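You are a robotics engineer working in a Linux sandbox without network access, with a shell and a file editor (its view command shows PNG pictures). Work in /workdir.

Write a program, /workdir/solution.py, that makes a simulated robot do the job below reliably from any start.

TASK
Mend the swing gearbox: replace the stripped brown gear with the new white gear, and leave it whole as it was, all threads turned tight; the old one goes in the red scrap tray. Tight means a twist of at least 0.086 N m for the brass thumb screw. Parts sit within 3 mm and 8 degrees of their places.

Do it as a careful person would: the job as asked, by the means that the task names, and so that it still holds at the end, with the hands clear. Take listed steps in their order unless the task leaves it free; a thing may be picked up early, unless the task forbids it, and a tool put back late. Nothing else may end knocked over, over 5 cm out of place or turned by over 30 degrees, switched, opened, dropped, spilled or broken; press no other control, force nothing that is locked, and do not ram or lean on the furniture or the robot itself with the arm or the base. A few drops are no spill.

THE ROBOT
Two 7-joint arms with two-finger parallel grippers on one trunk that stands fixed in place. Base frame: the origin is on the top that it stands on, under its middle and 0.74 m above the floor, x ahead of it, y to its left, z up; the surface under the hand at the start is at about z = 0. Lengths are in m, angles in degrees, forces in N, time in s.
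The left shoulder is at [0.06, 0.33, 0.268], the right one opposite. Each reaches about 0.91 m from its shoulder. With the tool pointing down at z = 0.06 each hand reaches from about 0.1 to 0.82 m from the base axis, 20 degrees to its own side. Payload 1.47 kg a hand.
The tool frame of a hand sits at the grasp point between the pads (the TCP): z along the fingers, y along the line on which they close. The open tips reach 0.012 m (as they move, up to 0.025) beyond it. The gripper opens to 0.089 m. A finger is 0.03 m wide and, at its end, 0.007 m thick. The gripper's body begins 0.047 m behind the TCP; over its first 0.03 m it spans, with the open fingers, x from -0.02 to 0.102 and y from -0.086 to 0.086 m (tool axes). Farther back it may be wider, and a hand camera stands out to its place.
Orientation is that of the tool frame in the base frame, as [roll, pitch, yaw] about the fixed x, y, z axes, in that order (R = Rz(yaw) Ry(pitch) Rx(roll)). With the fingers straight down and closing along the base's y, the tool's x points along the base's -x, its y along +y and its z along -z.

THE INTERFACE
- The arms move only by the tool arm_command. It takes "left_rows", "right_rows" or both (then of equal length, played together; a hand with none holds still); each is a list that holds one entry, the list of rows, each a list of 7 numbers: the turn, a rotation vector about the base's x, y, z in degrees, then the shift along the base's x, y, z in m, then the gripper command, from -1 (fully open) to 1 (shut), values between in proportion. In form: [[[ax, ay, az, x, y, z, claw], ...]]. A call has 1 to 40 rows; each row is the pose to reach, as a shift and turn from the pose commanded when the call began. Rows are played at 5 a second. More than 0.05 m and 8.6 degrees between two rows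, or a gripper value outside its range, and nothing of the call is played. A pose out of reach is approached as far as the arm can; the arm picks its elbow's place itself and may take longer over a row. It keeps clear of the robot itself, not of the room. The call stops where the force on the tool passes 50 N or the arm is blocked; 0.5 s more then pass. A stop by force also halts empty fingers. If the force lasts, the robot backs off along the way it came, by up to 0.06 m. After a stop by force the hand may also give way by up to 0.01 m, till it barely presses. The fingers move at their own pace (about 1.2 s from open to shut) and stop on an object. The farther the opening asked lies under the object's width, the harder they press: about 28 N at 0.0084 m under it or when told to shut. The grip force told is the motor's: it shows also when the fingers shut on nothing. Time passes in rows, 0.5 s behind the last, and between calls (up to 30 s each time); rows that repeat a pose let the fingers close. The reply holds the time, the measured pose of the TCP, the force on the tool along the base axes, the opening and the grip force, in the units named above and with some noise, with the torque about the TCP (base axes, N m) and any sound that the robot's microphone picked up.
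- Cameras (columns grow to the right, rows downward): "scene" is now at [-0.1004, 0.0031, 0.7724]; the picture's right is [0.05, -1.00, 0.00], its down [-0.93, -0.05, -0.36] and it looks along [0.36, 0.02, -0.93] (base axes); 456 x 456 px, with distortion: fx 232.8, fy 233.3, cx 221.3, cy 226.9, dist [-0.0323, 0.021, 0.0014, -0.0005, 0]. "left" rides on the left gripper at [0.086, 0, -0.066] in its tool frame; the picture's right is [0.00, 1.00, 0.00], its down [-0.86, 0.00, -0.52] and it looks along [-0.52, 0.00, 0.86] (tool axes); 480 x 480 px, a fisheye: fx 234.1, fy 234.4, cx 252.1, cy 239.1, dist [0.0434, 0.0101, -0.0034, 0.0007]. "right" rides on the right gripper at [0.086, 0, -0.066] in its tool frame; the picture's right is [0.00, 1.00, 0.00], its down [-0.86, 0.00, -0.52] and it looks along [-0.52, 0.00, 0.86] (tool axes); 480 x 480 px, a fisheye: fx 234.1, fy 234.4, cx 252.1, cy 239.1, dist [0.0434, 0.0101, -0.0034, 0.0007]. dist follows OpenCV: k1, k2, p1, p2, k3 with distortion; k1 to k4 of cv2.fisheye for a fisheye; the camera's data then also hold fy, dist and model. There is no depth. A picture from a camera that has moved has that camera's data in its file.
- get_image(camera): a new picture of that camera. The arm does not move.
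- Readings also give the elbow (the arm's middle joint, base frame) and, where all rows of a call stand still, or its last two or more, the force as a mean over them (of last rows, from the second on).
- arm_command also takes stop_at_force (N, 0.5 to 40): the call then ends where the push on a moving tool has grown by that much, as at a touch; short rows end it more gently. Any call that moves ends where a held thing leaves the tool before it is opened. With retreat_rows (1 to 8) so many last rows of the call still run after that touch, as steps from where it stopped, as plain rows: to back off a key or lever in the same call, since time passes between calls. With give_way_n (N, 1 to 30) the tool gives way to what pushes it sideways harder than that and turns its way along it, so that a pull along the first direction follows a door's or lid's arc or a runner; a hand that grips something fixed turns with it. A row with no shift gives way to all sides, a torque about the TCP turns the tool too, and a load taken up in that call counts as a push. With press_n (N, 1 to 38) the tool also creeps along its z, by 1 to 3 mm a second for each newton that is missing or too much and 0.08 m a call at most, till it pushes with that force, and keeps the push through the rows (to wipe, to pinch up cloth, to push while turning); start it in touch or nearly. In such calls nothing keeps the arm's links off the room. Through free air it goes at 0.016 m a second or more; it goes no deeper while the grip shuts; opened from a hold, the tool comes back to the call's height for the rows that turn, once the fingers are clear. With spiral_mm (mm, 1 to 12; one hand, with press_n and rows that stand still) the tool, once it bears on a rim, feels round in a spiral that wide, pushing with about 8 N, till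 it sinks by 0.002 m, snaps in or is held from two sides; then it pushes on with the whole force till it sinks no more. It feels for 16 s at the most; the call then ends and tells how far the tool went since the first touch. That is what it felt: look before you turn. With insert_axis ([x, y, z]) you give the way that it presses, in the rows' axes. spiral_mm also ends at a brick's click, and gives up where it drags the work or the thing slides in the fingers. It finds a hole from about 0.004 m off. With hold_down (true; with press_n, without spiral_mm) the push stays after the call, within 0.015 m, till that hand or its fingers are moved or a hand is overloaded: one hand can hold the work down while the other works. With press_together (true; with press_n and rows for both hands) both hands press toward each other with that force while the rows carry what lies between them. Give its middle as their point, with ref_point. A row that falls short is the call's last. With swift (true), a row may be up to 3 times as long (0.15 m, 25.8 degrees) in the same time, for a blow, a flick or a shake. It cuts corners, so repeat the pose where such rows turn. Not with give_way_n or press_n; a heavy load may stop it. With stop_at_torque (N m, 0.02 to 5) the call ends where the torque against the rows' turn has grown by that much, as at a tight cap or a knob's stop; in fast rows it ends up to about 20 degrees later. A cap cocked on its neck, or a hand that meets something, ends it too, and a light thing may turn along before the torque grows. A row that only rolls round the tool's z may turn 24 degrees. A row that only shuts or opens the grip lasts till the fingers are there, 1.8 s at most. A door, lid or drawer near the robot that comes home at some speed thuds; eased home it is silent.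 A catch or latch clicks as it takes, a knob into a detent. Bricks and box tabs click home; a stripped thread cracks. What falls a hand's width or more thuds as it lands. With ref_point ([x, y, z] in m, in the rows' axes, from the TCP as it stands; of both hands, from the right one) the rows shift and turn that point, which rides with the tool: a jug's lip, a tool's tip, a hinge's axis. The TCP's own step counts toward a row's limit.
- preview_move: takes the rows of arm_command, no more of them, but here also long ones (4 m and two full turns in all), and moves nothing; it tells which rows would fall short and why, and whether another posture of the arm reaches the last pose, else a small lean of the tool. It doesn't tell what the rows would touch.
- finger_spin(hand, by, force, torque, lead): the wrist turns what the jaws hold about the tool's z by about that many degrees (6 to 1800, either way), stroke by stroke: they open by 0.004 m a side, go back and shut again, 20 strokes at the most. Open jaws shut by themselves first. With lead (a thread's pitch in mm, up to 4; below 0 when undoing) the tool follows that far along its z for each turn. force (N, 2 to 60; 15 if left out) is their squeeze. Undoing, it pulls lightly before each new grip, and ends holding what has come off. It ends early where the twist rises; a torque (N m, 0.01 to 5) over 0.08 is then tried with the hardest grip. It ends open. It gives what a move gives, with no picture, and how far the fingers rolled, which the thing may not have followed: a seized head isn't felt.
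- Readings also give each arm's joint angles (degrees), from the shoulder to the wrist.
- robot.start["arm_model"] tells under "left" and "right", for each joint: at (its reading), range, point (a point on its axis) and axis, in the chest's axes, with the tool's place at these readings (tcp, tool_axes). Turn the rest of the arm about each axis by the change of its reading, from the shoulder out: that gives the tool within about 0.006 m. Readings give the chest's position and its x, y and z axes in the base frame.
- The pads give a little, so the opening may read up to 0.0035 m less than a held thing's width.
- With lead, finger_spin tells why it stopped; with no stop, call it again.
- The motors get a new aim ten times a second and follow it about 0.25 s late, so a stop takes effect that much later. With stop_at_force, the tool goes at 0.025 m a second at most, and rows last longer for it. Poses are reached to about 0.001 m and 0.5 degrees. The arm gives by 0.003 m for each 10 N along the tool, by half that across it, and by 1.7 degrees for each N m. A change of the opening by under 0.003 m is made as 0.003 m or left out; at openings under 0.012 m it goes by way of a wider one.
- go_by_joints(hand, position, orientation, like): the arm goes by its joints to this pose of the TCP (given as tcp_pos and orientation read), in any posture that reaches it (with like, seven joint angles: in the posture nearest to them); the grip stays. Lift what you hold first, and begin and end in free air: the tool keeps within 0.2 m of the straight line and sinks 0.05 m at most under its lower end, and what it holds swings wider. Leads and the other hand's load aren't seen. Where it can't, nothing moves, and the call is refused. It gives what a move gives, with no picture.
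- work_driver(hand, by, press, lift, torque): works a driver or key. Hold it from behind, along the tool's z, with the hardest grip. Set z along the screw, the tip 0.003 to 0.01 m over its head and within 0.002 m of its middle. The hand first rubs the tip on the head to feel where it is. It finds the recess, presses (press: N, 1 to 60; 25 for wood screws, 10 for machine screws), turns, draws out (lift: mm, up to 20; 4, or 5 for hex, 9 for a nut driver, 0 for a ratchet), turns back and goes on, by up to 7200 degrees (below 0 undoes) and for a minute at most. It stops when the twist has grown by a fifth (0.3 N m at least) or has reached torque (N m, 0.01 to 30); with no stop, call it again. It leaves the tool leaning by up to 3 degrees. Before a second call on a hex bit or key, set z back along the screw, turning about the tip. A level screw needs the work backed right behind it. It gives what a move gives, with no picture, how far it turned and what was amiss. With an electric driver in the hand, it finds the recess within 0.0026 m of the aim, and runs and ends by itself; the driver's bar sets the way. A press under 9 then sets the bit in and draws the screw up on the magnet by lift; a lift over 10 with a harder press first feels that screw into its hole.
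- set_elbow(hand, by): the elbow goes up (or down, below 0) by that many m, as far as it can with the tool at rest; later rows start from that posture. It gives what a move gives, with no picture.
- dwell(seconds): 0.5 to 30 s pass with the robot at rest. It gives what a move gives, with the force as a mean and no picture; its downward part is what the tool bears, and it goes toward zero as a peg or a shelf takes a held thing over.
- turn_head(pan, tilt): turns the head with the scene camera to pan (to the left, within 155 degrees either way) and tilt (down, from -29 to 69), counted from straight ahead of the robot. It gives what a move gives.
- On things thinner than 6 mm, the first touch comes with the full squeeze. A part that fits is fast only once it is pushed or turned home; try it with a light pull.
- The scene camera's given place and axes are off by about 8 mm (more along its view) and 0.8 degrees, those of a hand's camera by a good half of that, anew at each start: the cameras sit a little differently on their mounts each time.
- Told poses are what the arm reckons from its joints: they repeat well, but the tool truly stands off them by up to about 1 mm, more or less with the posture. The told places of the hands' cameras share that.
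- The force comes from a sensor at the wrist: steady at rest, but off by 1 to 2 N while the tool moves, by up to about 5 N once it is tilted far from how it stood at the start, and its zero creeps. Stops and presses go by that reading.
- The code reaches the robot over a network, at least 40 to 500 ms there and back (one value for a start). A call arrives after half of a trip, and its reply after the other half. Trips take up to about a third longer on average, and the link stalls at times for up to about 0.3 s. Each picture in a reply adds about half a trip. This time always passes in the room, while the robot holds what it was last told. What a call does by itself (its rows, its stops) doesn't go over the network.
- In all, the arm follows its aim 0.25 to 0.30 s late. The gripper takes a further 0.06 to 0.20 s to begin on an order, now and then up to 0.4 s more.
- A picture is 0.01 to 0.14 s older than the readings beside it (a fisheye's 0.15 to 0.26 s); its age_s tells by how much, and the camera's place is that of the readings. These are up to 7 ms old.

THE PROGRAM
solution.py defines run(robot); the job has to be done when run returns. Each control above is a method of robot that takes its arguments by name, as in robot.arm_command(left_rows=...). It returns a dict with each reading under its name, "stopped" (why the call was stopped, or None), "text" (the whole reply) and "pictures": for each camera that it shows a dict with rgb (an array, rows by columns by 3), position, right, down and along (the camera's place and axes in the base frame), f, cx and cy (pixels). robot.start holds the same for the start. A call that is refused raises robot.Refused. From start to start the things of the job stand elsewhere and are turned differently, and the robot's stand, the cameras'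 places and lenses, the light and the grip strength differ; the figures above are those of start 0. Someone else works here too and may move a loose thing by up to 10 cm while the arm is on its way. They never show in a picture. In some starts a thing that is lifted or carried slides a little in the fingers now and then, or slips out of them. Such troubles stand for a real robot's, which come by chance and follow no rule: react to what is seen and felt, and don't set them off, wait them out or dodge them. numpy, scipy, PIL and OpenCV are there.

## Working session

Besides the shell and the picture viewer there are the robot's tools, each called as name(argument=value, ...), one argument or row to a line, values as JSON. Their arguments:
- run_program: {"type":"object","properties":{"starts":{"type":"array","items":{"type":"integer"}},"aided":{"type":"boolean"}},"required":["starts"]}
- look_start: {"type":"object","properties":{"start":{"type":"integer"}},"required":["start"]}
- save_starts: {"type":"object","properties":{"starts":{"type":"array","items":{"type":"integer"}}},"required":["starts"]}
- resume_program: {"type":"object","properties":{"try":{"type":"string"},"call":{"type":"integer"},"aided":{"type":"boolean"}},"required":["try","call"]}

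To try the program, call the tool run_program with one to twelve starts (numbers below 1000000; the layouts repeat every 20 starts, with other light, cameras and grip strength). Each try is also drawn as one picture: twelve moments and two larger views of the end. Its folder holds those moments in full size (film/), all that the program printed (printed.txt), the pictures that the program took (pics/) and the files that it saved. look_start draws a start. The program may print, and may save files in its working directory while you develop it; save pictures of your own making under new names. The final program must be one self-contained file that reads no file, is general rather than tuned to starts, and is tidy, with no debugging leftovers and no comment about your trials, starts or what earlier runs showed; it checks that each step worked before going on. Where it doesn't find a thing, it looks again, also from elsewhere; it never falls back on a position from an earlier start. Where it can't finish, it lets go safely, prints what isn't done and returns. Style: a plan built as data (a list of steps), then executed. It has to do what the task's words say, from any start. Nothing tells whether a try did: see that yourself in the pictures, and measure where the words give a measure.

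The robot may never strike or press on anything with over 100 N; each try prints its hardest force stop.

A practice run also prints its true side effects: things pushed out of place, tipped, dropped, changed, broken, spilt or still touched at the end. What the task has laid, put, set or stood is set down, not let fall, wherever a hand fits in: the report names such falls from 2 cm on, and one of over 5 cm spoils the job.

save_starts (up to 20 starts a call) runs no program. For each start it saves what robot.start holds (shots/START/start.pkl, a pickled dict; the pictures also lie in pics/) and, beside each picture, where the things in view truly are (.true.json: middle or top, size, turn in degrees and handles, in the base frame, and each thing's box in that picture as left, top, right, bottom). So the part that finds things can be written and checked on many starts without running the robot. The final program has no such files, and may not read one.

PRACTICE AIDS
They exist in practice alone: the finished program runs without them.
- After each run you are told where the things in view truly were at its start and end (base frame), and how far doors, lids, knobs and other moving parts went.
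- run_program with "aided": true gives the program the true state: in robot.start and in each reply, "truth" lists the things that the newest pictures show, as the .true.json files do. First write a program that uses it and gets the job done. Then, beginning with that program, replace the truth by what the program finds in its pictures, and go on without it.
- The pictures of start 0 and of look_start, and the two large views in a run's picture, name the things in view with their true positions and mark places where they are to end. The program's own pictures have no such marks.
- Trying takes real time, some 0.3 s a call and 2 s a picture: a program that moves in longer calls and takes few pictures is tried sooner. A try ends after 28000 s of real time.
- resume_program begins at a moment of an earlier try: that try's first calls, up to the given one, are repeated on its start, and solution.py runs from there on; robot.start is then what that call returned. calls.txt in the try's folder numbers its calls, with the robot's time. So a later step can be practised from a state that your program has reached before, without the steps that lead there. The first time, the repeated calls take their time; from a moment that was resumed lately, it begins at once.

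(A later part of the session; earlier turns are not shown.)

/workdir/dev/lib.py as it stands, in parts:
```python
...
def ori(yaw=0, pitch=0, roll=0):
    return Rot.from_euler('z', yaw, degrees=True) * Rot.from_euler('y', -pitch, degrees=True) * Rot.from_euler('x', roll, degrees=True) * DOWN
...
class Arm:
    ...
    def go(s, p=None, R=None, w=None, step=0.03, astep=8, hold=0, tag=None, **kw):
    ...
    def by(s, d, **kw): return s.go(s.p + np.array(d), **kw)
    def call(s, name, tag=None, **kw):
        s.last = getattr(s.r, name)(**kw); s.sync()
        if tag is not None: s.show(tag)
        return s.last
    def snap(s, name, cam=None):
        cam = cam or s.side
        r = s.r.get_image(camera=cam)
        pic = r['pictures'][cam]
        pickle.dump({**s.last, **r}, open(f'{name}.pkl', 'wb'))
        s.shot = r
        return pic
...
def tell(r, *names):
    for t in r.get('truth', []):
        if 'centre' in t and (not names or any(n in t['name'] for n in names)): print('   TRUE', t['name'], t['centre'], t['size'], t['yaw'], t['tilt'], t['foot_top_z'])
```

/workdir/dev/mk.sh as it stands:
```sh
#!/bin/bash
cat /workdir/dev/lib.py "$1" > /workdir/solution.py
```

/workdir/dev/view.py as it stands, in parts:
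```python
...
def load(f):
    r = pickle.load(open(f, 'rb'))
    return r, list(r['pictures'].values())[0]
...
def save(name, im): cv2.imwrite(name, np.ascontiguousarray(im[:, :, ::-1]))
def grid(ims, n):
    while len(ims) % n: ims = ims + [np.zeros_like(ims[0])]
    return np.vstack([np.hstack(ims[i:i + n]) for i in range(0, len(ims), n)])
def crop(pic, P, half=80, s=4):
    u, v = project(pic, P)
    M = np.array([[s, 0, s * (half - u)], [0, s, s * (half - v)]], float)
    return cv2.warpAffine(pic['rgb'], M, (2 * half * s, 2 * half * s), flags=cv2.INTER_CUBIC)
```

View /workdir/v/a.png

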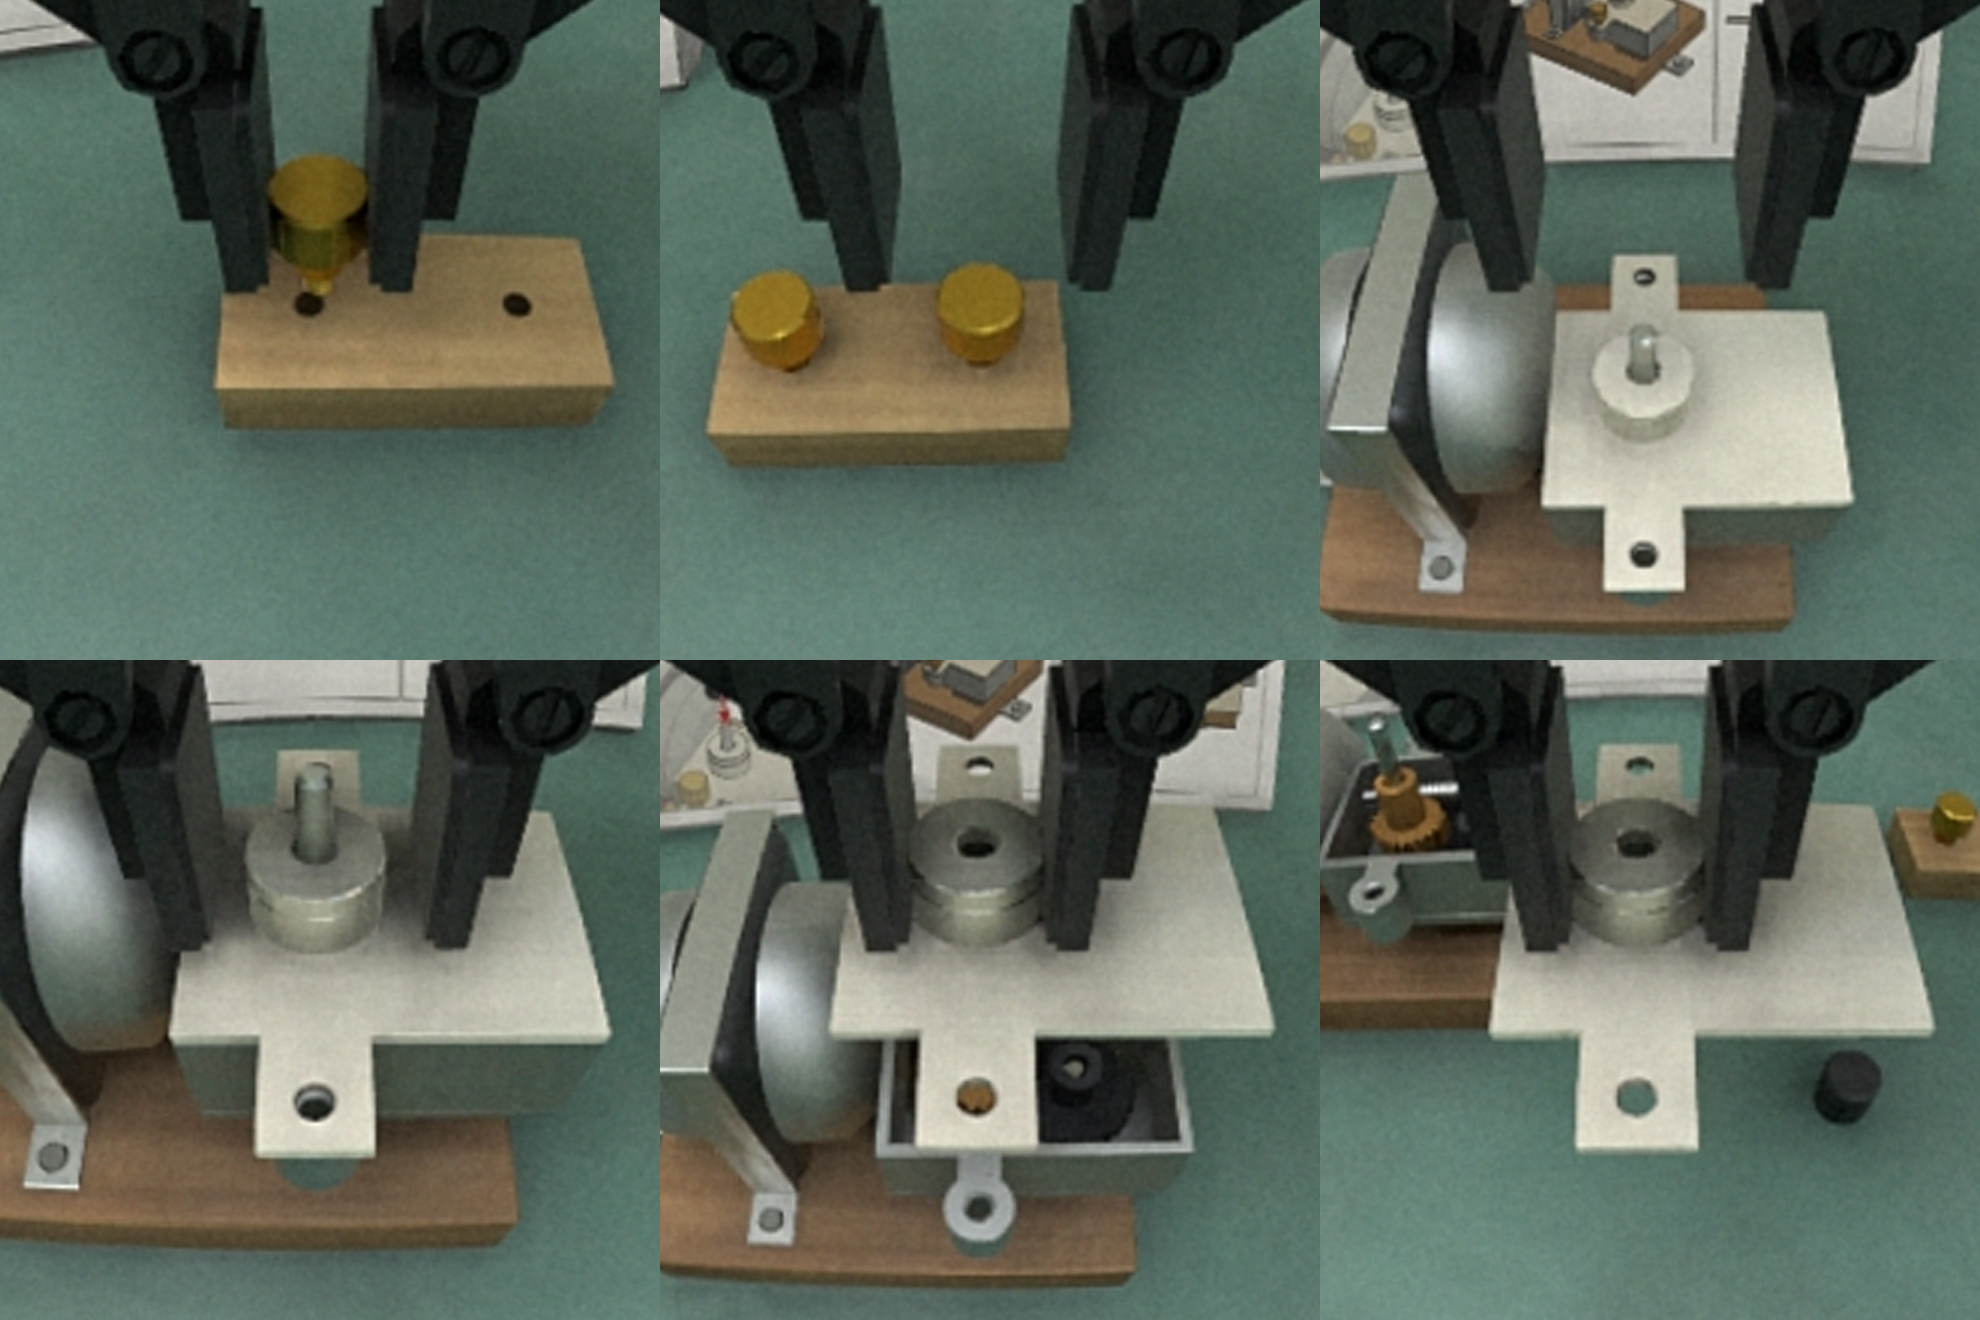

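```bash
cd /workdir; cat > dev/e6.py <<'E'
def run(robot):
    robot.start = robot.dwell(seconds=0.5); A = Arm(robot, 'right')
    A.c = 1
    k = np.array([0.323, -0.02, 0.105])
    A.go([0.34, -0.15, 0.15], ori(0), tag='carry')
    A.go([0.34, -0.15, 0.04], tag='carry')
    A.by([0, 0, -0.02], step=0.001, stop_at_force=2, tag='touch')
    A.go(w=0.034, hold=2, tag='open'); A.by([0, 0, 0.05]); A.snap('cov0'); tell(A.shot, 'cover')
    A.go([0.34, -0.15, 0.16], w=0.06); A.snap('cov1')
    for j, (yaw, h, dx) in enumerate(((0, 0.145, 0), (0, 0.145, 0.06), (-90, 0.145, 0), (-180, 0.145, 0))):
        A.go([k[0] + dx, k[1], h], ori(yaw * 0.5)); A.go(R=ori(yaw * 0.999), tag=f'yaw{yaw}', hold=1); A.snap(f'box{j}'); print(A.last['right_joint angles'])
    A.go(R=ori(-90)); A.go(R=ori(0), w=0.024)
    A.go([k[0], k[1], 0.073 + 0.0253], step=0.005, hold=1, tag='down'); A.snap('g0')
    A.go(w=0, hold=1, tag='grip'); A.snap('g1')
    for i in range(4): A.by([0, 0, 0.003], step=0.001, tag='lift')
    A.by([0, 0, 0.045], step=0.005, tag='lift'); A.snap('g2'); tell(A.shot, 'gear')
    A.go([0.303, 0.235, 0.155], tag='carry'); A.snap('g3')
    A.go([0.303, 0.235, 0.055], tag='carry')
    A.by([0, 0, -0.02], step=0.001, stop_at_force=2, tag='touch')
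    A.go(w=0.03, hold=2, tag='open'); A.by([0, 0, 0.03]); A.snap('g4'); tell(A.shot, 'gear')
    A.go([0.303, 0.235, 0.16], w=0.06)
    for j, (yaw, h, dx) in enumerate(((0, 0.14, 0), (0, 0.14, 0.06), (-90, 0.14, 0), (45, 0.14, 0))):
        A.go([k[0] + dx, k[1], h], ori(yaw), tag=f'yaw{yaw}', hold=1); A.snap(f'emp{j}'); print(A.last['right_joint angles'])
    A.go([0.145, -0.019, 0.16], ori(0), w=0.03, tag='over');  print(A.last['right_joint angles']); A.snap('w0')
    A.go([0.145, -0.019, 0.07], ori(0), w=0.03, tag='over');  print(A.last['right_joint angles']); A.snap('w1')
E
dev/mk.sh dev/e6.py
```

```text
(no output)
```

resume_program(
  try="007_start5",
  call=115,
  aided=true,
)

```text
start 5: the program ran to its end; ended at 631 s after 53 calls; force stops 4, the hardest at 70 N; side effects: none; picture: runs/008_start5/film.png
truly, at the start (base frame, m): white gear middle [0.145, -0.019, 0.013], turned 167.0 degrees; cream gearbox cover middle [0.323, -0.033, 0.081], turned -90.0 degrees; brass thumb screw middle [0.283, -0.02, 0.081], turned -90.0 degrees; brass thumb screw middle [0.363, -0.02, 0.081], turned -90.0 degrees; black swing knob middle [0.323, -0.02, 0.105], turned -90.0 degrees; red scrap tray top [0.303, 0.235, 0.004], turned -90.0 degrees; leaflet middle [0.588, 0.051, 0.133], turned -88.0 degrees; red scrap tray middle [0.303, 0.235, 0.012], turned -90.0 degrees; screw block middle [0.368, -0.255, 0.009], turned -90.0 degrees; black dimmer knob middle [0.353, 0.395, 0.008], turned -90.0 degrees; cream fan regulator middle [0.273, 0.425, 0.02], turned -90.0 degrees; blue regulator knob middle [0.353, 0.455, 0.008], turned -55.0 degrees
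truly, at the end (base frame, m): white gear middle [0.145, -0.019, 0.013], turned 167.0 degrees; cream gearbox cover middle [0.304, 0.222, 0.033], turned -90.0 degrees; brass thumb screw middle [0.367, -0.242, 0.024], turned -93.0 degrees; brass thumb screw middle [0.376, -0.197, 0.014], turned 128.0 degrees; black swing knob middle [0.249, -0.169, 0.01], turned -90.0 degrees; red scrap tray top [0.303, 0.235, 0.004], turned -90.0 degrees; red scrap tray middle [0.303, 0.235, 0.012], turned -90.0 degrees; cream fan regulator middle [0.273, 0.425, 0.02], turned -90.0 degrees; screw block middle [0.367, -0.264, 0.009], turned -90.0 degrees; black dimmer knob middle [0.353, 0.395, 0.008], turned -90.0 degrees; white socket module middle [0.273, 0.51, 0.015], turned -90.0 degrees; blue regulator knob middle [0.353, 0.455, 0.008], turned -55.0 degrees; grey dimmer module middle [0.353, 0.52, 0.02], turned -90.0 degrees; fan switchboard middle [0.333, 0.7, 0.023], turned -90.0 degrees; leaflet middle [0.588, 0.051, 0.133], turned -88.0 degrees
ry t 604.6 cmd [0.303 0.235 0.055] pos [0.3033 0.2349 0.0555] [-179.6, -0.1, -179.1] F [-0.2 -0.8  0.6] T [ 0.13 -0.06  0.02] w 0.0231 gf 24.0 ['stops so far: 4, the hardest at 70 N']
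touch t 606.3 cmd [0.3031 0.2346 0.0527] pos [0.3031 0.2346 0.0527] [-179.6, -0.2, -179.1] F [-0.1 -0.7  1.3] T [0.11 0.   0.02] w 0.0231 gf 24.0 ['stops so far: 4, the hardest at 70 N', "stopped in row 4 (right hand): the force on the tool changed by as much as was asked; the commanded pose now lies on the row's line, as far along as the tool got"]
open t 608.2 cmd [0.3031 0.2346 0.0527] pos [0.3031 0.2346 0.0527] [-179.6, -0.1, -179.1] F [-0.1 -0.5  0.9] T [ 0.09 -0.02  0.02] w 0.0296 gf 0.1 ['stops so far: 4, the hardest at 70 N']
   TRUE black crank gear [0.323, -0.045, 0.055] [0.034, 0.034, 0.018] -90.0 0 [0.046, 0.064]
   TRUE white gear [0.145, -0.019, 0.013] [0.025, 0.025, 0.026] 167.0 0 [0.0, 0.026]
   TRUE cream gearbox cover [0.304, 0.222, 0.033] [0.074, 0.096, 0.017] -90.0 0 [0.024, 0.041]
   TRUE stripped brown gear [0.323, -0.02, 0.069] [0.025, 0.025, 0.026] -90.0 0 [0.056, 0.082]
yaw0 t 614.2 cmd [ 0.323 -0.02   0.14 ] pos [ 0.3231 -0.0203  0.1401] [-179.9, 0.1, 179.9] F [-0.2 -0.4  0.9] T [ 0.08 -0.05  0.01] w 0.0595 gf 0.1 ['stops so far: 4, the hardest at 70 N']
[21.2, -5.6, 28.4, 138.0, 3.5, 47.0, -132.9]
yaw0 t 616.3 cmd [ 0.383 -0.02   0.14 ] pos [ 0.3834 -0.0208  0.1403] [-179.9, 0.0, 179.9] F [-0.2 -0.4  0.8] T [ 0.06 -0.05  0.01] w 0.0595 gf 0.1 ['stops so far: 4, the hardest at 70 N']
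[18.3, 2.7, 25.6, 129.5, -1.7, 48.1, -134.9]
yaw-90 t 620.3 cmd [ 0.323 -0.02   0.14 ] pos [ 0.3231 -0.0198  0.1399] [179.9, -0.1, 89.8] F [ 0.  -0.6  1. ] T [ 0.11 -0.03  0.02] w 0.0595 gf 0.1 ['stops so far: 4, the hardest at 70 N']
[20.3, -5.6, 29.2, 138.1, 3.7, 46.8, -43.0]
yaw45 t 625.4 cmd [ 0.323 -0.02   0.14 ] pos [ 0.3231 -0.0198  0.1398] [179.8, 0.0, -135.1] F [-0.2 -0.8  0.5] T [ 0.14 -0.05  0.02] w 0.0595 gf 0.1 ['stops so far: 4, the hardest at 70 N']
[48.9, -4.8, 0.7, 137.9, 0.4, 46.9, -175.6]
over t 628.1 cmd [ 0.145 -0.019  0.16 ] pos [ 0.1447 -0.0192  0.1599] [-179.9, 0.0, 179.9] F [-0.3 -0.6  0.7] T [ 0.1  -0.06  0.02] w 0.0296 gf 0.2 ['stops so far: 4, the hardest at 70 N']
[55.2, -25.3, 19.2, 151.8, 10.2, 52.7, -113.4]
over t 630.2 cmd [ 0.145 -0.019  0.07 ] pos [ 0.1447 -0.0198  0.0699] [-179.8, -0.2, 180.0] F [-0.5 -1.1  0.3] T [ 0.15 -0.1   0.02] w 0.0296 gf 0.1 ['stops so far: 4, the hardest at 70 N']
[53.9, -11.1, 22.0, 158.1, 8.0, 32.8, -111.2]
```

```bash
cd /workdir; cat runs/008_start5/printed.txt | cut -c1-250 | head -32;  python3 - <<'E'
import sys; sys.path.insert(0,'dev')
from view import *
ims=[]
for n in ('box0','box1','box2','emp0','emp1','emp2'):
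    r,p=load(f'runs/008_start5/{n}.pkl')
    ims.append(crop(p,[0.323,-0.03,0.07],80,4)[::-1,::-1])
save('v/a.png',grid(ims,3))
E
```

```text
carry t 550.4 cmd [0.3185 0.0401 0.1215] pos [0.3185 0.0401 0.1215] [175.5, 4.4, -179.9] F [-0.1  1.1  1. ] T [ 0.4   0.38 -0.24] w 0.022 gf 27.1 ['stops so far: 3, the hardest at 62 N', 'stopped in row 3 (right hand): the force on the tool passed it
carry t 551.7 cmd [0.3179 0.0385 0.1214] pos [0.3179 0.0385 0.1214] [171.1, 6.5, 179.7] F [-1.8  0.7  1.8] T [ 0.38  0.04 -0.36] w 0.0224 gf 28.0 ['stops so far: 4, the hardest at 70 N', 'stopped in row 3 (right hand): the force on the tool passed it
touch t 553.1 cmd [0.318  0.0387 0.1215] pos [0.318  0.0387 0.1215] [171.5, 6.3, 179.8] F [-0.7  0.7  1.6] T [ 0.45  0.28 -0.04] w 0.0224 gf 27.7 ['stops so far: 4, the hardest at 70 N', "stopped in row 3 (right hand): the force on the tool changed b
open t 555.0 cmd [0.318  0.0387 0.1215] pos [0.3179 0.0385 0.1213] [171.9, 6.4, -179.6] F [-0.2 -0.7  0.7] T [ 0.1  -0.04  0.02] w 0.0341 gf 0.1 ['stops so far: 4, the hardest at 70 N']
   TRUE cream gearbox cover [0.323, -0.033, 0.081] [0.074, 0.096, 0.017] -90.0 0 [0.072, 0.089]
yaw0 t 563.0 cmd [ 0.323 -0.02   0.145] pos [ 0.3228 -0.0205  0.1448] [-179.7, -0.2, -179.3] F [-0.4 -0.7  0.7] T [ 0.11 -0.08  0.02] w 0.0601 gf 0.1 ['stops so far: 4, the hardest at 70 N']
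[25.2, -5.8, 24.3, 137.4, 3.0, 48.3, -133.4]
yaw0 t 566.1 cmd [ 0.383 -0.02   0.145] pos [ 0.383  -0.0204  0.1448] [-179.7, -0.2, -179.3] F [-0.3 -0.6  0.8] T [ 0.11 -0.06  0.02] w 0.0601 gf 0.0 ['stops so far: 4, the hardest at 70 N']
[22.3, 2.4, 21.6, 128.9, -1.3, 49.3, -135.9]
yaw-90 t 571.1 cmd [ 0.323 -0.02   0.145] pos [ 0.3235 -0.0206  0.1453] [-179.7, -0.1, 91.1] F [-0.3 -0.5  0.5] T [ 0.08 -0.06  0.01] w 0.0601 gf 0.1 ['stops so far: 4, the hardest at 70 N']
[22.3, -6.0, 27.0, 137.5, 4.0, 48.0, -44.7]
yaw-180 t 576.2 cmd [ 0.323 -0.02   0.145] pos [ 0.3233 -0.0212  0.1446] [-179.8, -0.4, 0.8] F [-0.2 -0.5  0.6] T [ 0.09 -0.04  0.02] w 0.0601 gf 0.1 ['stops so far: 4, the hardest at 70 N']
[17.0, -6.8, 32.4, 138.2, 4.7, 47.3, 45.2]
down t 586.5 cmd [ 0.323  -0.02    0.0983] pos [ 0.3234 -0.0198  0.1002] [-179.9, -0.1, -179.1] F [-1.  -0.9  5.4] T [ 0.14 -0.08  0.03] w 0.0241 gf 0.0 ['stops so far: 4, the hardest at 70 N']
grip t 589.0 cmd [ 0.323  -0.02    0.0983] pos [ 0.3232 -0.0203  0.1004] [-179.8, -0.3, -179.1] F [-0.3 -0.2  5.9] T [0.07 0.06 0.05] w 0.0231 gf 24.5 ['stops so far: 4, the hardest at 70 N']
lift t 591.2 cmd [ 0.323  -0.02    0.1013] pos [ 0.3232 -0.0204  0.1012] [-179.7, -0.6, -179.1] F [-0.1 -0.3  0.5] T [ 0.09 -0.03  0.02] w 0.0231 gf 23.4 ['stops so far: 4, the hardest at 70 N']
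lift t 592.9 cmd [ 0.323  -0.02    0.1043] pos [ 0.3233 -0.0203  0.1047] [-179.7, -0.5, -179.1] F [-0.2 -0.7  0.6] T [ 0.12 -0.06  0.02] w 0.0231 gf 23.8 ['stops so far: 4, the hardest at 70 N']
lift t 594.6 cmd [ 0.323  -0.02    0.1073] pos [ 0.3231 -0.0203  0.1075] [-179.7, -0.5, -179.1] F [-0.4 -0.6  0.3] T [ 0.11 -0.08  0.01] w 0.0231 gf 23.8 ['stops so far: 4, the hardest at 70 N']
lift t 596.4 cmd [ 0.323  -0.02    0.1103] pos [ 0.3232 -0.0202  0.1104] [-179.7, -0.5, -179.1] F [-0.4 -0.4  0.1] T [ 0.08 -0.07  0.01] w 0.0231 gf 23.5 ['stops so far: 4, the hardest at 70 N']
lift t 599.1 cmd [ 0.323  -0.02    0.1553] pos [ 0.3235 -0.0207  0.1552] [-179.7, -0.5, -179.1] F [-0.5 -0.5  0.4] T [ 0.09 -0.1   0.01] w 0.0231 gf 23.7 ['stops so far: 4, the hardest at 70 N']
   TRUE black crank gear [0.323, -0.045, 0.055] [0.034, 0.034, 0.018] -90.0 0 [0.046, 0.064]
   TRUE white gear [0.145, -0.019, 0.013] [0.025, 0.025, 0.026] 167.0 0 [0.0, 0.026]
   TRUE cream gearbox cover [0.324, -0.034, 0.135] [0.074, 0.096, 0.017] -90.0 0 [0.127, 0.144]
   TRUE stripped brown gear [0.323, -0.02, 0.069] [0.025, 0.025, 0.026] -90.0 0 [0.056, 0.082]
carry t 602.3 cmd [0.303 0.235 0.155] pos [0.3029 0.234  0.1547] [-179.6, -0.1, -179.2] F [-0.3 -0.5  0.3] T [ 0.1  -0.07  0.  ] w 0.0231 gf 23.8 ['stops so far: 4, the hardest at 70 N']
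carry t 604.6 cmd [0.303 0.235 0.055] pos [0.3033 0.2349 0.0555] [-179.6, -0.1, -179.1] F [-0.2 -0.8  0.6] T [ 0.13 -0.06  0.02] w 0.0231 gf 24.0 ['stops so far: 4, the hardest at 70 N']
touch t 606.3 cmd [0.3031 0.2346 0.0527] pos [0.3031 0.2346 0.0527] [-179.6, -0.2, -179.1] F [-0.1 -0.7  1.3] T [0.11 0.   0.02] w 0.0231 gf 24.0 ['stops so far: 4, the hardest at 70 N', "stopped in row 4 (right hand): the force on the tool changed b
open t 608.2 cmd [0.3031 0.2346 0.0527] pos [0.3031 0.2346 0.0527] [-179.6, -0.1, -179.1] F [-0.1 -0.5  0.9] T [ 0.09 -0.02  0.02] w 0.0296 gf 0.1 ['stops so far: 4, the hardest at 70 N']
   TRUE black crank gear [0.323, -0.045, 0.055] [0.034, 0.034, 0.018] -90.0 0 [0.046, 0.064]
   TRUE white gear [0.145, -0.019, 0.013] [0.025, 0.025, 0.026] 167.0 0 [0.0, 0.026]
   TRUE cream gearbox cover [0.304, 0.222, 0.033] [0.074, 0.096, 0.017] -90.0 0 [0.024, 0.041]
   TRUE stripped brown gear [0.323, -0.02, 0.069] [0.025, 0.025, 0.026] -90.0 0 [0.056, 0.082]
```

View /workdir/v/a.png

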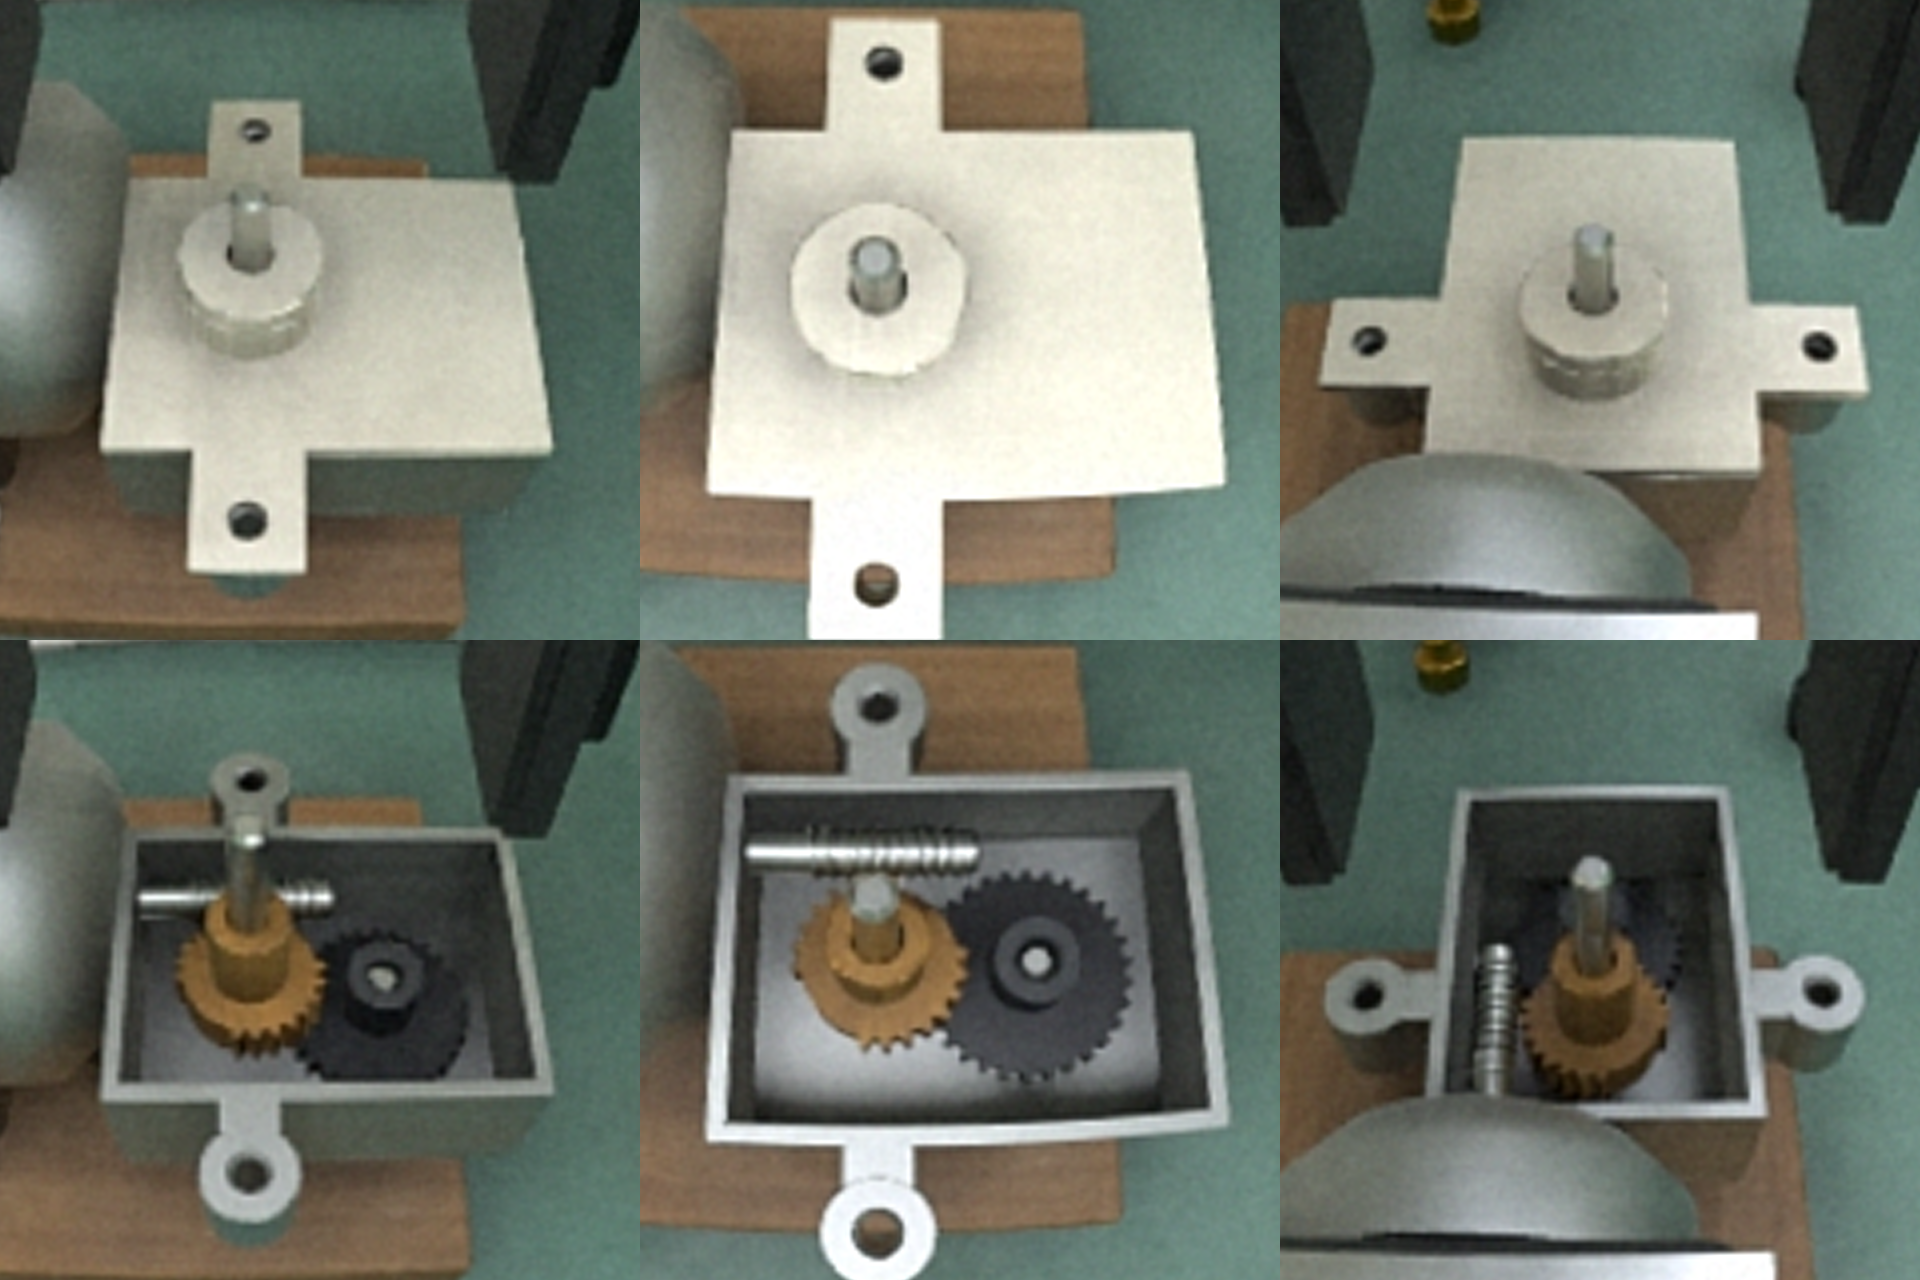

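```bash
cd /workdir; cat > dev/e7.py <<'E'
def run(robot):
    L, A = Arm(robot, 'left'), Arm(robot, 'right')
    L.go([0.25, 0.45, 0.35])
    r = A.call('go_by_joints', tag='joints', hand='right', position=[0.30, -0.2, 0.25], orientation=[180, 0, 90], like=[28, -15, 0, 135, 0, 60, -60])
    print(r['right_joint angles'])
    def prev(arm, p, R):
        d = np.array(p) - arm.p; rv = (R * arm.R.inv()).as_rotvec(degrees=True)
        rows = [[*rv, d[0], d[1], 0.0, -1], [*rv, *d, -1]]
        t = robot.preview_move(**{arm.side + '_rows': [[[float(x) for x in q] for q in rows]]})
        return t
    for p in ([0.117, -0.207], [0.103, -0.16], [0.126, -0.142], [0.115, -0.043], [0.153, -0.185], [0.187, -0.226], [0.368, -0.477], [0.303, 0.235]):
        for yaw in (0, -90, -170):
            t = prev(A, [*p, 0.04], ori(yaw))
            print(p, yaw, {k: v for k, v in t.items() if k not in ('text', 'truth', 'pictures')} if p[0] == 0.117 and yaw == 0 else '', t['text'][:400].replace('\n', ' | '))
    rng = np.random.default_rng(0)
    for trial in range(4):
        tgt = np.array([0.30, -0.2, 0.16]) + rng.uniform(-0.03, 0.03, 3)
        A.go(tgt + [0, 0, 0.02], ori(-90)); A.go(tgt, step=0.005)
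        out = []
        for i in range(5):
            e = A.pos - tgt; out.append(np.round(e * 1000, 1).tolist())
            A.go(A.p - e)
        print('settle', out, np.round((A.p - tgt) * 1000, 1))
        out = []
        for i in range(5):
            A.by([0, 0, -0.001]); e = A.pos - tgt; out.append(np.round(e * 1000, 1).tolist())
        print('descend', out, A.last['t'])
        out = []
        for i in range(3):
            A.last = robot.dwell(seconds=1); e = A.pos - tgt; out.append(np.round(e * 1000, 1).tolist())
        print('dwell', out)
E
dev/mk.sh dev/e7.py
```

```text
(no output)
```

run_program(
  starts=[17],
)

```text
start 17: the program ran to its end; ended at 74 s after 86 calls; force stops 0; side effects: none; picture: runs/009_start17/film.png
truly, at the start (base frame, m): white gear middle [0.419, -0.188, 0.013], turned 172.0 degrees; cream gearbox cover middle [0.323, -0.233, 0.081], turned -90.0 degrees; brass thumb screw middle [0.283, -0.22, 0.081], turned -90.0 degrees; brass thumb screw middle [0.363, -0.22, 0.081], turned -90.0 degrees; black swing knob middle [0.323, -0.22, 0.105], turned -90.0 degrees; red scrap tray top [0.303, 0.035, 0.004], turned -90.0 degrees; screw block middle [0.368, -0.455, 0.009], turned -90.0 degrees; leaflet middle [0.589, -0.248, 0.133], turned -78.0 degrees; red scrap tray middle [0.303, 0.035, 0.012], turned -90.0 degrees; black dimmer knob middle [0.353, 0.195, 0.008], turned -90.0 degrees; blue regulator knob middle [0.353, 0.255, 0.008], turned -55.0 degrees; cream fan regulator middle [0.273, 0.225, 0.02], turned -90.0 degrees
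truly, at the end (base frame, m): white gear middle [0.419, -0.188, 0.013], turned 172.0 degrees; cream gearbox cover middle [0.323, -0.233, 0.081], turned -90.0 degrees; brass thumb screw middle [0.283, -0.22, 0.081], turned -90.0 degrees; brass thumb screw middle [0.363, -0.22, 0.081], turned -90.0 degrees; black swing knob middle [0.323, -0.22, 0.105], turned -90.0 degrees; red scrap tray top [0.303, 0.035, 0.004], turned -90.0 degrees; red scrap tray middle [0.303, 0.035, 0.012], turned -90.0 degrees; leaflet middle [0.589, -0.248, 0.133], turned -78.0 degrees; screw block middle [0.368, -0.455, 0.009], turned -90.0 degrees; fan switchboard middle [0.333, 0.5, 0.023], turned -90.0 degrees; white socket module middle [0.273, 0.31, 0.015], turned -90.0 degrees; grey dimmer module middle [0.353, 0.32, 0.02], turned -90.0 degrees; black dimmer knob middle [0.353, 0.195, 0.008], turned -90.0 degrees; cream fan regulator middle [0.273, 0.225, 0.02], turned -90.0 degrees; blue regulator knob middle [0.353, 0.255, 0.008], turned -55.0 degrees
s)
[0.103, -0.16] 0  every row is in reach
[0.103, -0.16] -90  every row is in reach
[0.103, -0.16] -170  every row is in reach
[0.126, -0.142] 0  every row is in reach
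[0.126, -0.142] -90  every row is in reach
[0.126, -0.142] -170  every row is in reach
[0.115, -0.043] 0  every row is in reach
[0.115, -0.043] -90  every row is in reach
[0.115, -0.043] -170  every row is in reach
[0.153, -0.185] 0  every row is in reach
[0.153, -0.185] -90  every row is in reach
[0.153, -0.185] -170  every row is in reach
[0.187, -0.226] 0  right hand would fall short: row 2 (row 2: joint 2, 4 at its end (1 is at the shoulder); short by 0.017 m and 0.0 degrees; another posture of the arm reaches the last pose)
[0.187, -0.226] -90  right hand would fall short: row 2 (row 2: joint 2, 4 at its end (1 is at the shoulder); short by 0.021 m and 0.0 degrees; another posture of the arm reaches the last pose)
[0.187, -0.226] -170  right hand would fall short: row 2 (row 2: joint 2, 4 at its end (1 is at the shoulder); short by 0.021 m and 0.0 degrees; another posture of the arm reaches the last pose)
[0.368, -0.477] 0  every row is in reach
[0.368, -0.477] -90  every row is in reach
[0.368, -0.477] -170  every row is in reach
[0.303, 0.235] 0  every row is in reach
[0.303, 0.235] -90  every row is in reach
[0.303, 0.235] -170  every row is in reach
settle [[0.1, 0.1, 0.6], [0.2, -0.1, -0.7], [-0.1, -0.1, 0.4], [-0.1, -0.1, 0.3], [-0.1, -0.1, 0.3]] [ 0.1  0.2 -1.1]
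descend [[-0.0, 0.9, -1.6], [0.3, 0.3, -2.5], [0.1, 0.2, -3.6], [0.1, 0.4, -4.6], [0.1, 0.5, -5.4]] 22.5
dwell [[0.1, 0.5, -5.3], [0.1, 0.5, -5.3], [0.1, 0.5, -5.3]]
settle [[0.4, 0.2, 0.8], [0.2, 0.2, -0.6], [0.1, -0.7, 0.3], [-0.8, 0.6, 0.3], [0.0, 0.2, 0.2]] [ 0.1 -0.5 -1.2]
descend [[0.0, -0.4, -1.4], [-0.1, -0.2, -2.4], [-0.2, -0.2, -3.5], [-0.2, -0.2, -4.5], [0.1, -0.2, -5.5]] 38.6
dwell [[0.1, -0.2, -5.4], [0.1, -0.2, -5.4], [0.1, -0.2, -5.4]]
settle [[-0.2, 0.2, 0.6], [-0.1, -0.1, -0.2], [0.0, -0.1, -0.1], [0.0, -0.1, -0.1], [-0.1, 0.5, 0.8]] [ 0.4 -0.6 -0.9]
descend [[1.0, -0.1, -1.3], [0.8, -0.1, -2.5], [0.7, -0.1, -3.2], [0.9, -0.1, -4.4], [1.0, -0.2, -5.4]] 54.2
dwell [[0.9, -0.2, -5.4], [0.9, -0.2, -5.4], [0.9, -0.2, -5.4]]
settle [[0.2, 0.6, 0.9], [0.1, -0.8, -0.5], [0.3, 0.4, 0.9], [-0.7, -0.1, -0.7], [0.4, -0.4, 0.4]] [-0.3  0.1 -1.2]
descend [[-0.6, 0.8, -0.8], [-0.5, 0.8, -2.0], [-0.7, 0.6, -3.1], [-0.8, 0.7, -4.1], [-0.8, 0.7, -5.2]] 69.5
dwell [[-0.8, 0.7, -5.1], [-0.8, 0.7, -5.1], [-0.8, 0.7, -5.1]]
```

```bash
cd /workdir; cat runs/009_start17/printed.txt | cut -c1-520 | head -26
```

```text
joints t 8.9 cmd [ 0.2998 -0.2     0.2495] pos [ 0.2998 -0.2     0.2495] [179.8, 0.2, 90.1] F [ 0.1 -0.2  0.1] T [0.03 0.01 0.01] w 0.0888 gf 0.1 []
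[28.1, -41.2, 0.5, 148.3, 0.0, 72.8, -61.7]
[0.117, -0.207] 0 {'stopped': None, 'right hand would fall short': "row 2 (row 2: the arm would meet the robot's body; short by 0.189 m and 0.0 degrees; no clear posture reaches the last pose from here; it does with the tool turned by [-15.0, 0.0, 0.0] degrees about the base axes)"} right hand would fall short: row 2 (row 2: the arm would meet the robot's body; short by 0.189 m and 0.0 degrees; no clear posture reaches the last pose from here; it does with the tool turned by [-15.0, 0.0, 0.0] degrees about the base
[0.117, -0.207] -90  right hand would fall short: row 2 (row 2: joint 2, 4 at its end (1 is at the shoulder); short by 0.064 m and 0.0 degrees; another posture of the arm reaches the last pose)
[0.117, -0.207] -170  right hand would fall short: row 2 (row 2: joint 2, 4 at its end (1 is at the shoulder); short by 0.064 m and 0.0 degrees; no clear posture reaches the last pose from here; it does with the tool turned by [-9.0, -12.0, 0.0] degrees about the base axes)
[0.103, -0.16] 0  every row is in reach
[0.103, -0.16] -90  every row is in reach
[0.103, -0.16] -170  every row is in reach
[0.126, -0.142] 0  every row is in reach
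[0.126, -0.142] -90  every row is in reach
[0.126, -0.142] -170  every row is in reach
[0.115, -0.043] 0  every row is in reach
[0.115, -0.043] -90  every row is in reach
[0.115, -0.043] -170  every row is in reach
[0.153, -0.185] 0  every row is in reach
[0.153, -0.185] -90  every row is in reach
[0.153, -0.185] -170  every row is in reach
[0.187, -0.226] 0  right hand would fall short: row 2 (row 2: joint 2, 4 at its end (1 is at the shoulder); short by 0.017 m and 0.0 degrees; another posture of the arm reaches the last pose)
[0.187, -0.226] -90  right hand would fall short: row 2 (row 2: joint 2, 4 at its end (1 is at the shoulder); short by 0.021 m and 0.0 degrees; another posture of the arm reaches the last pose)
[0.187, -0.226] -170  right hand would fall short: row 2 (row 2: joint 2, 4 at its end (1 is at the shoulder); short by 0.021 m and 0.0 degrees; another posture of the arm reaches the last pose)
[0.368, -0.477] 0  every row is in reach
[0.368, -0.477] -90  every row is in reach
[0.368, -0.477] -170  every row is in reach
[0.303, 0.235] 0  every row is in reach
[0.303, 0.235] -90  every row is in reach
[0.303, 0.235] -170  every row is in reach
```

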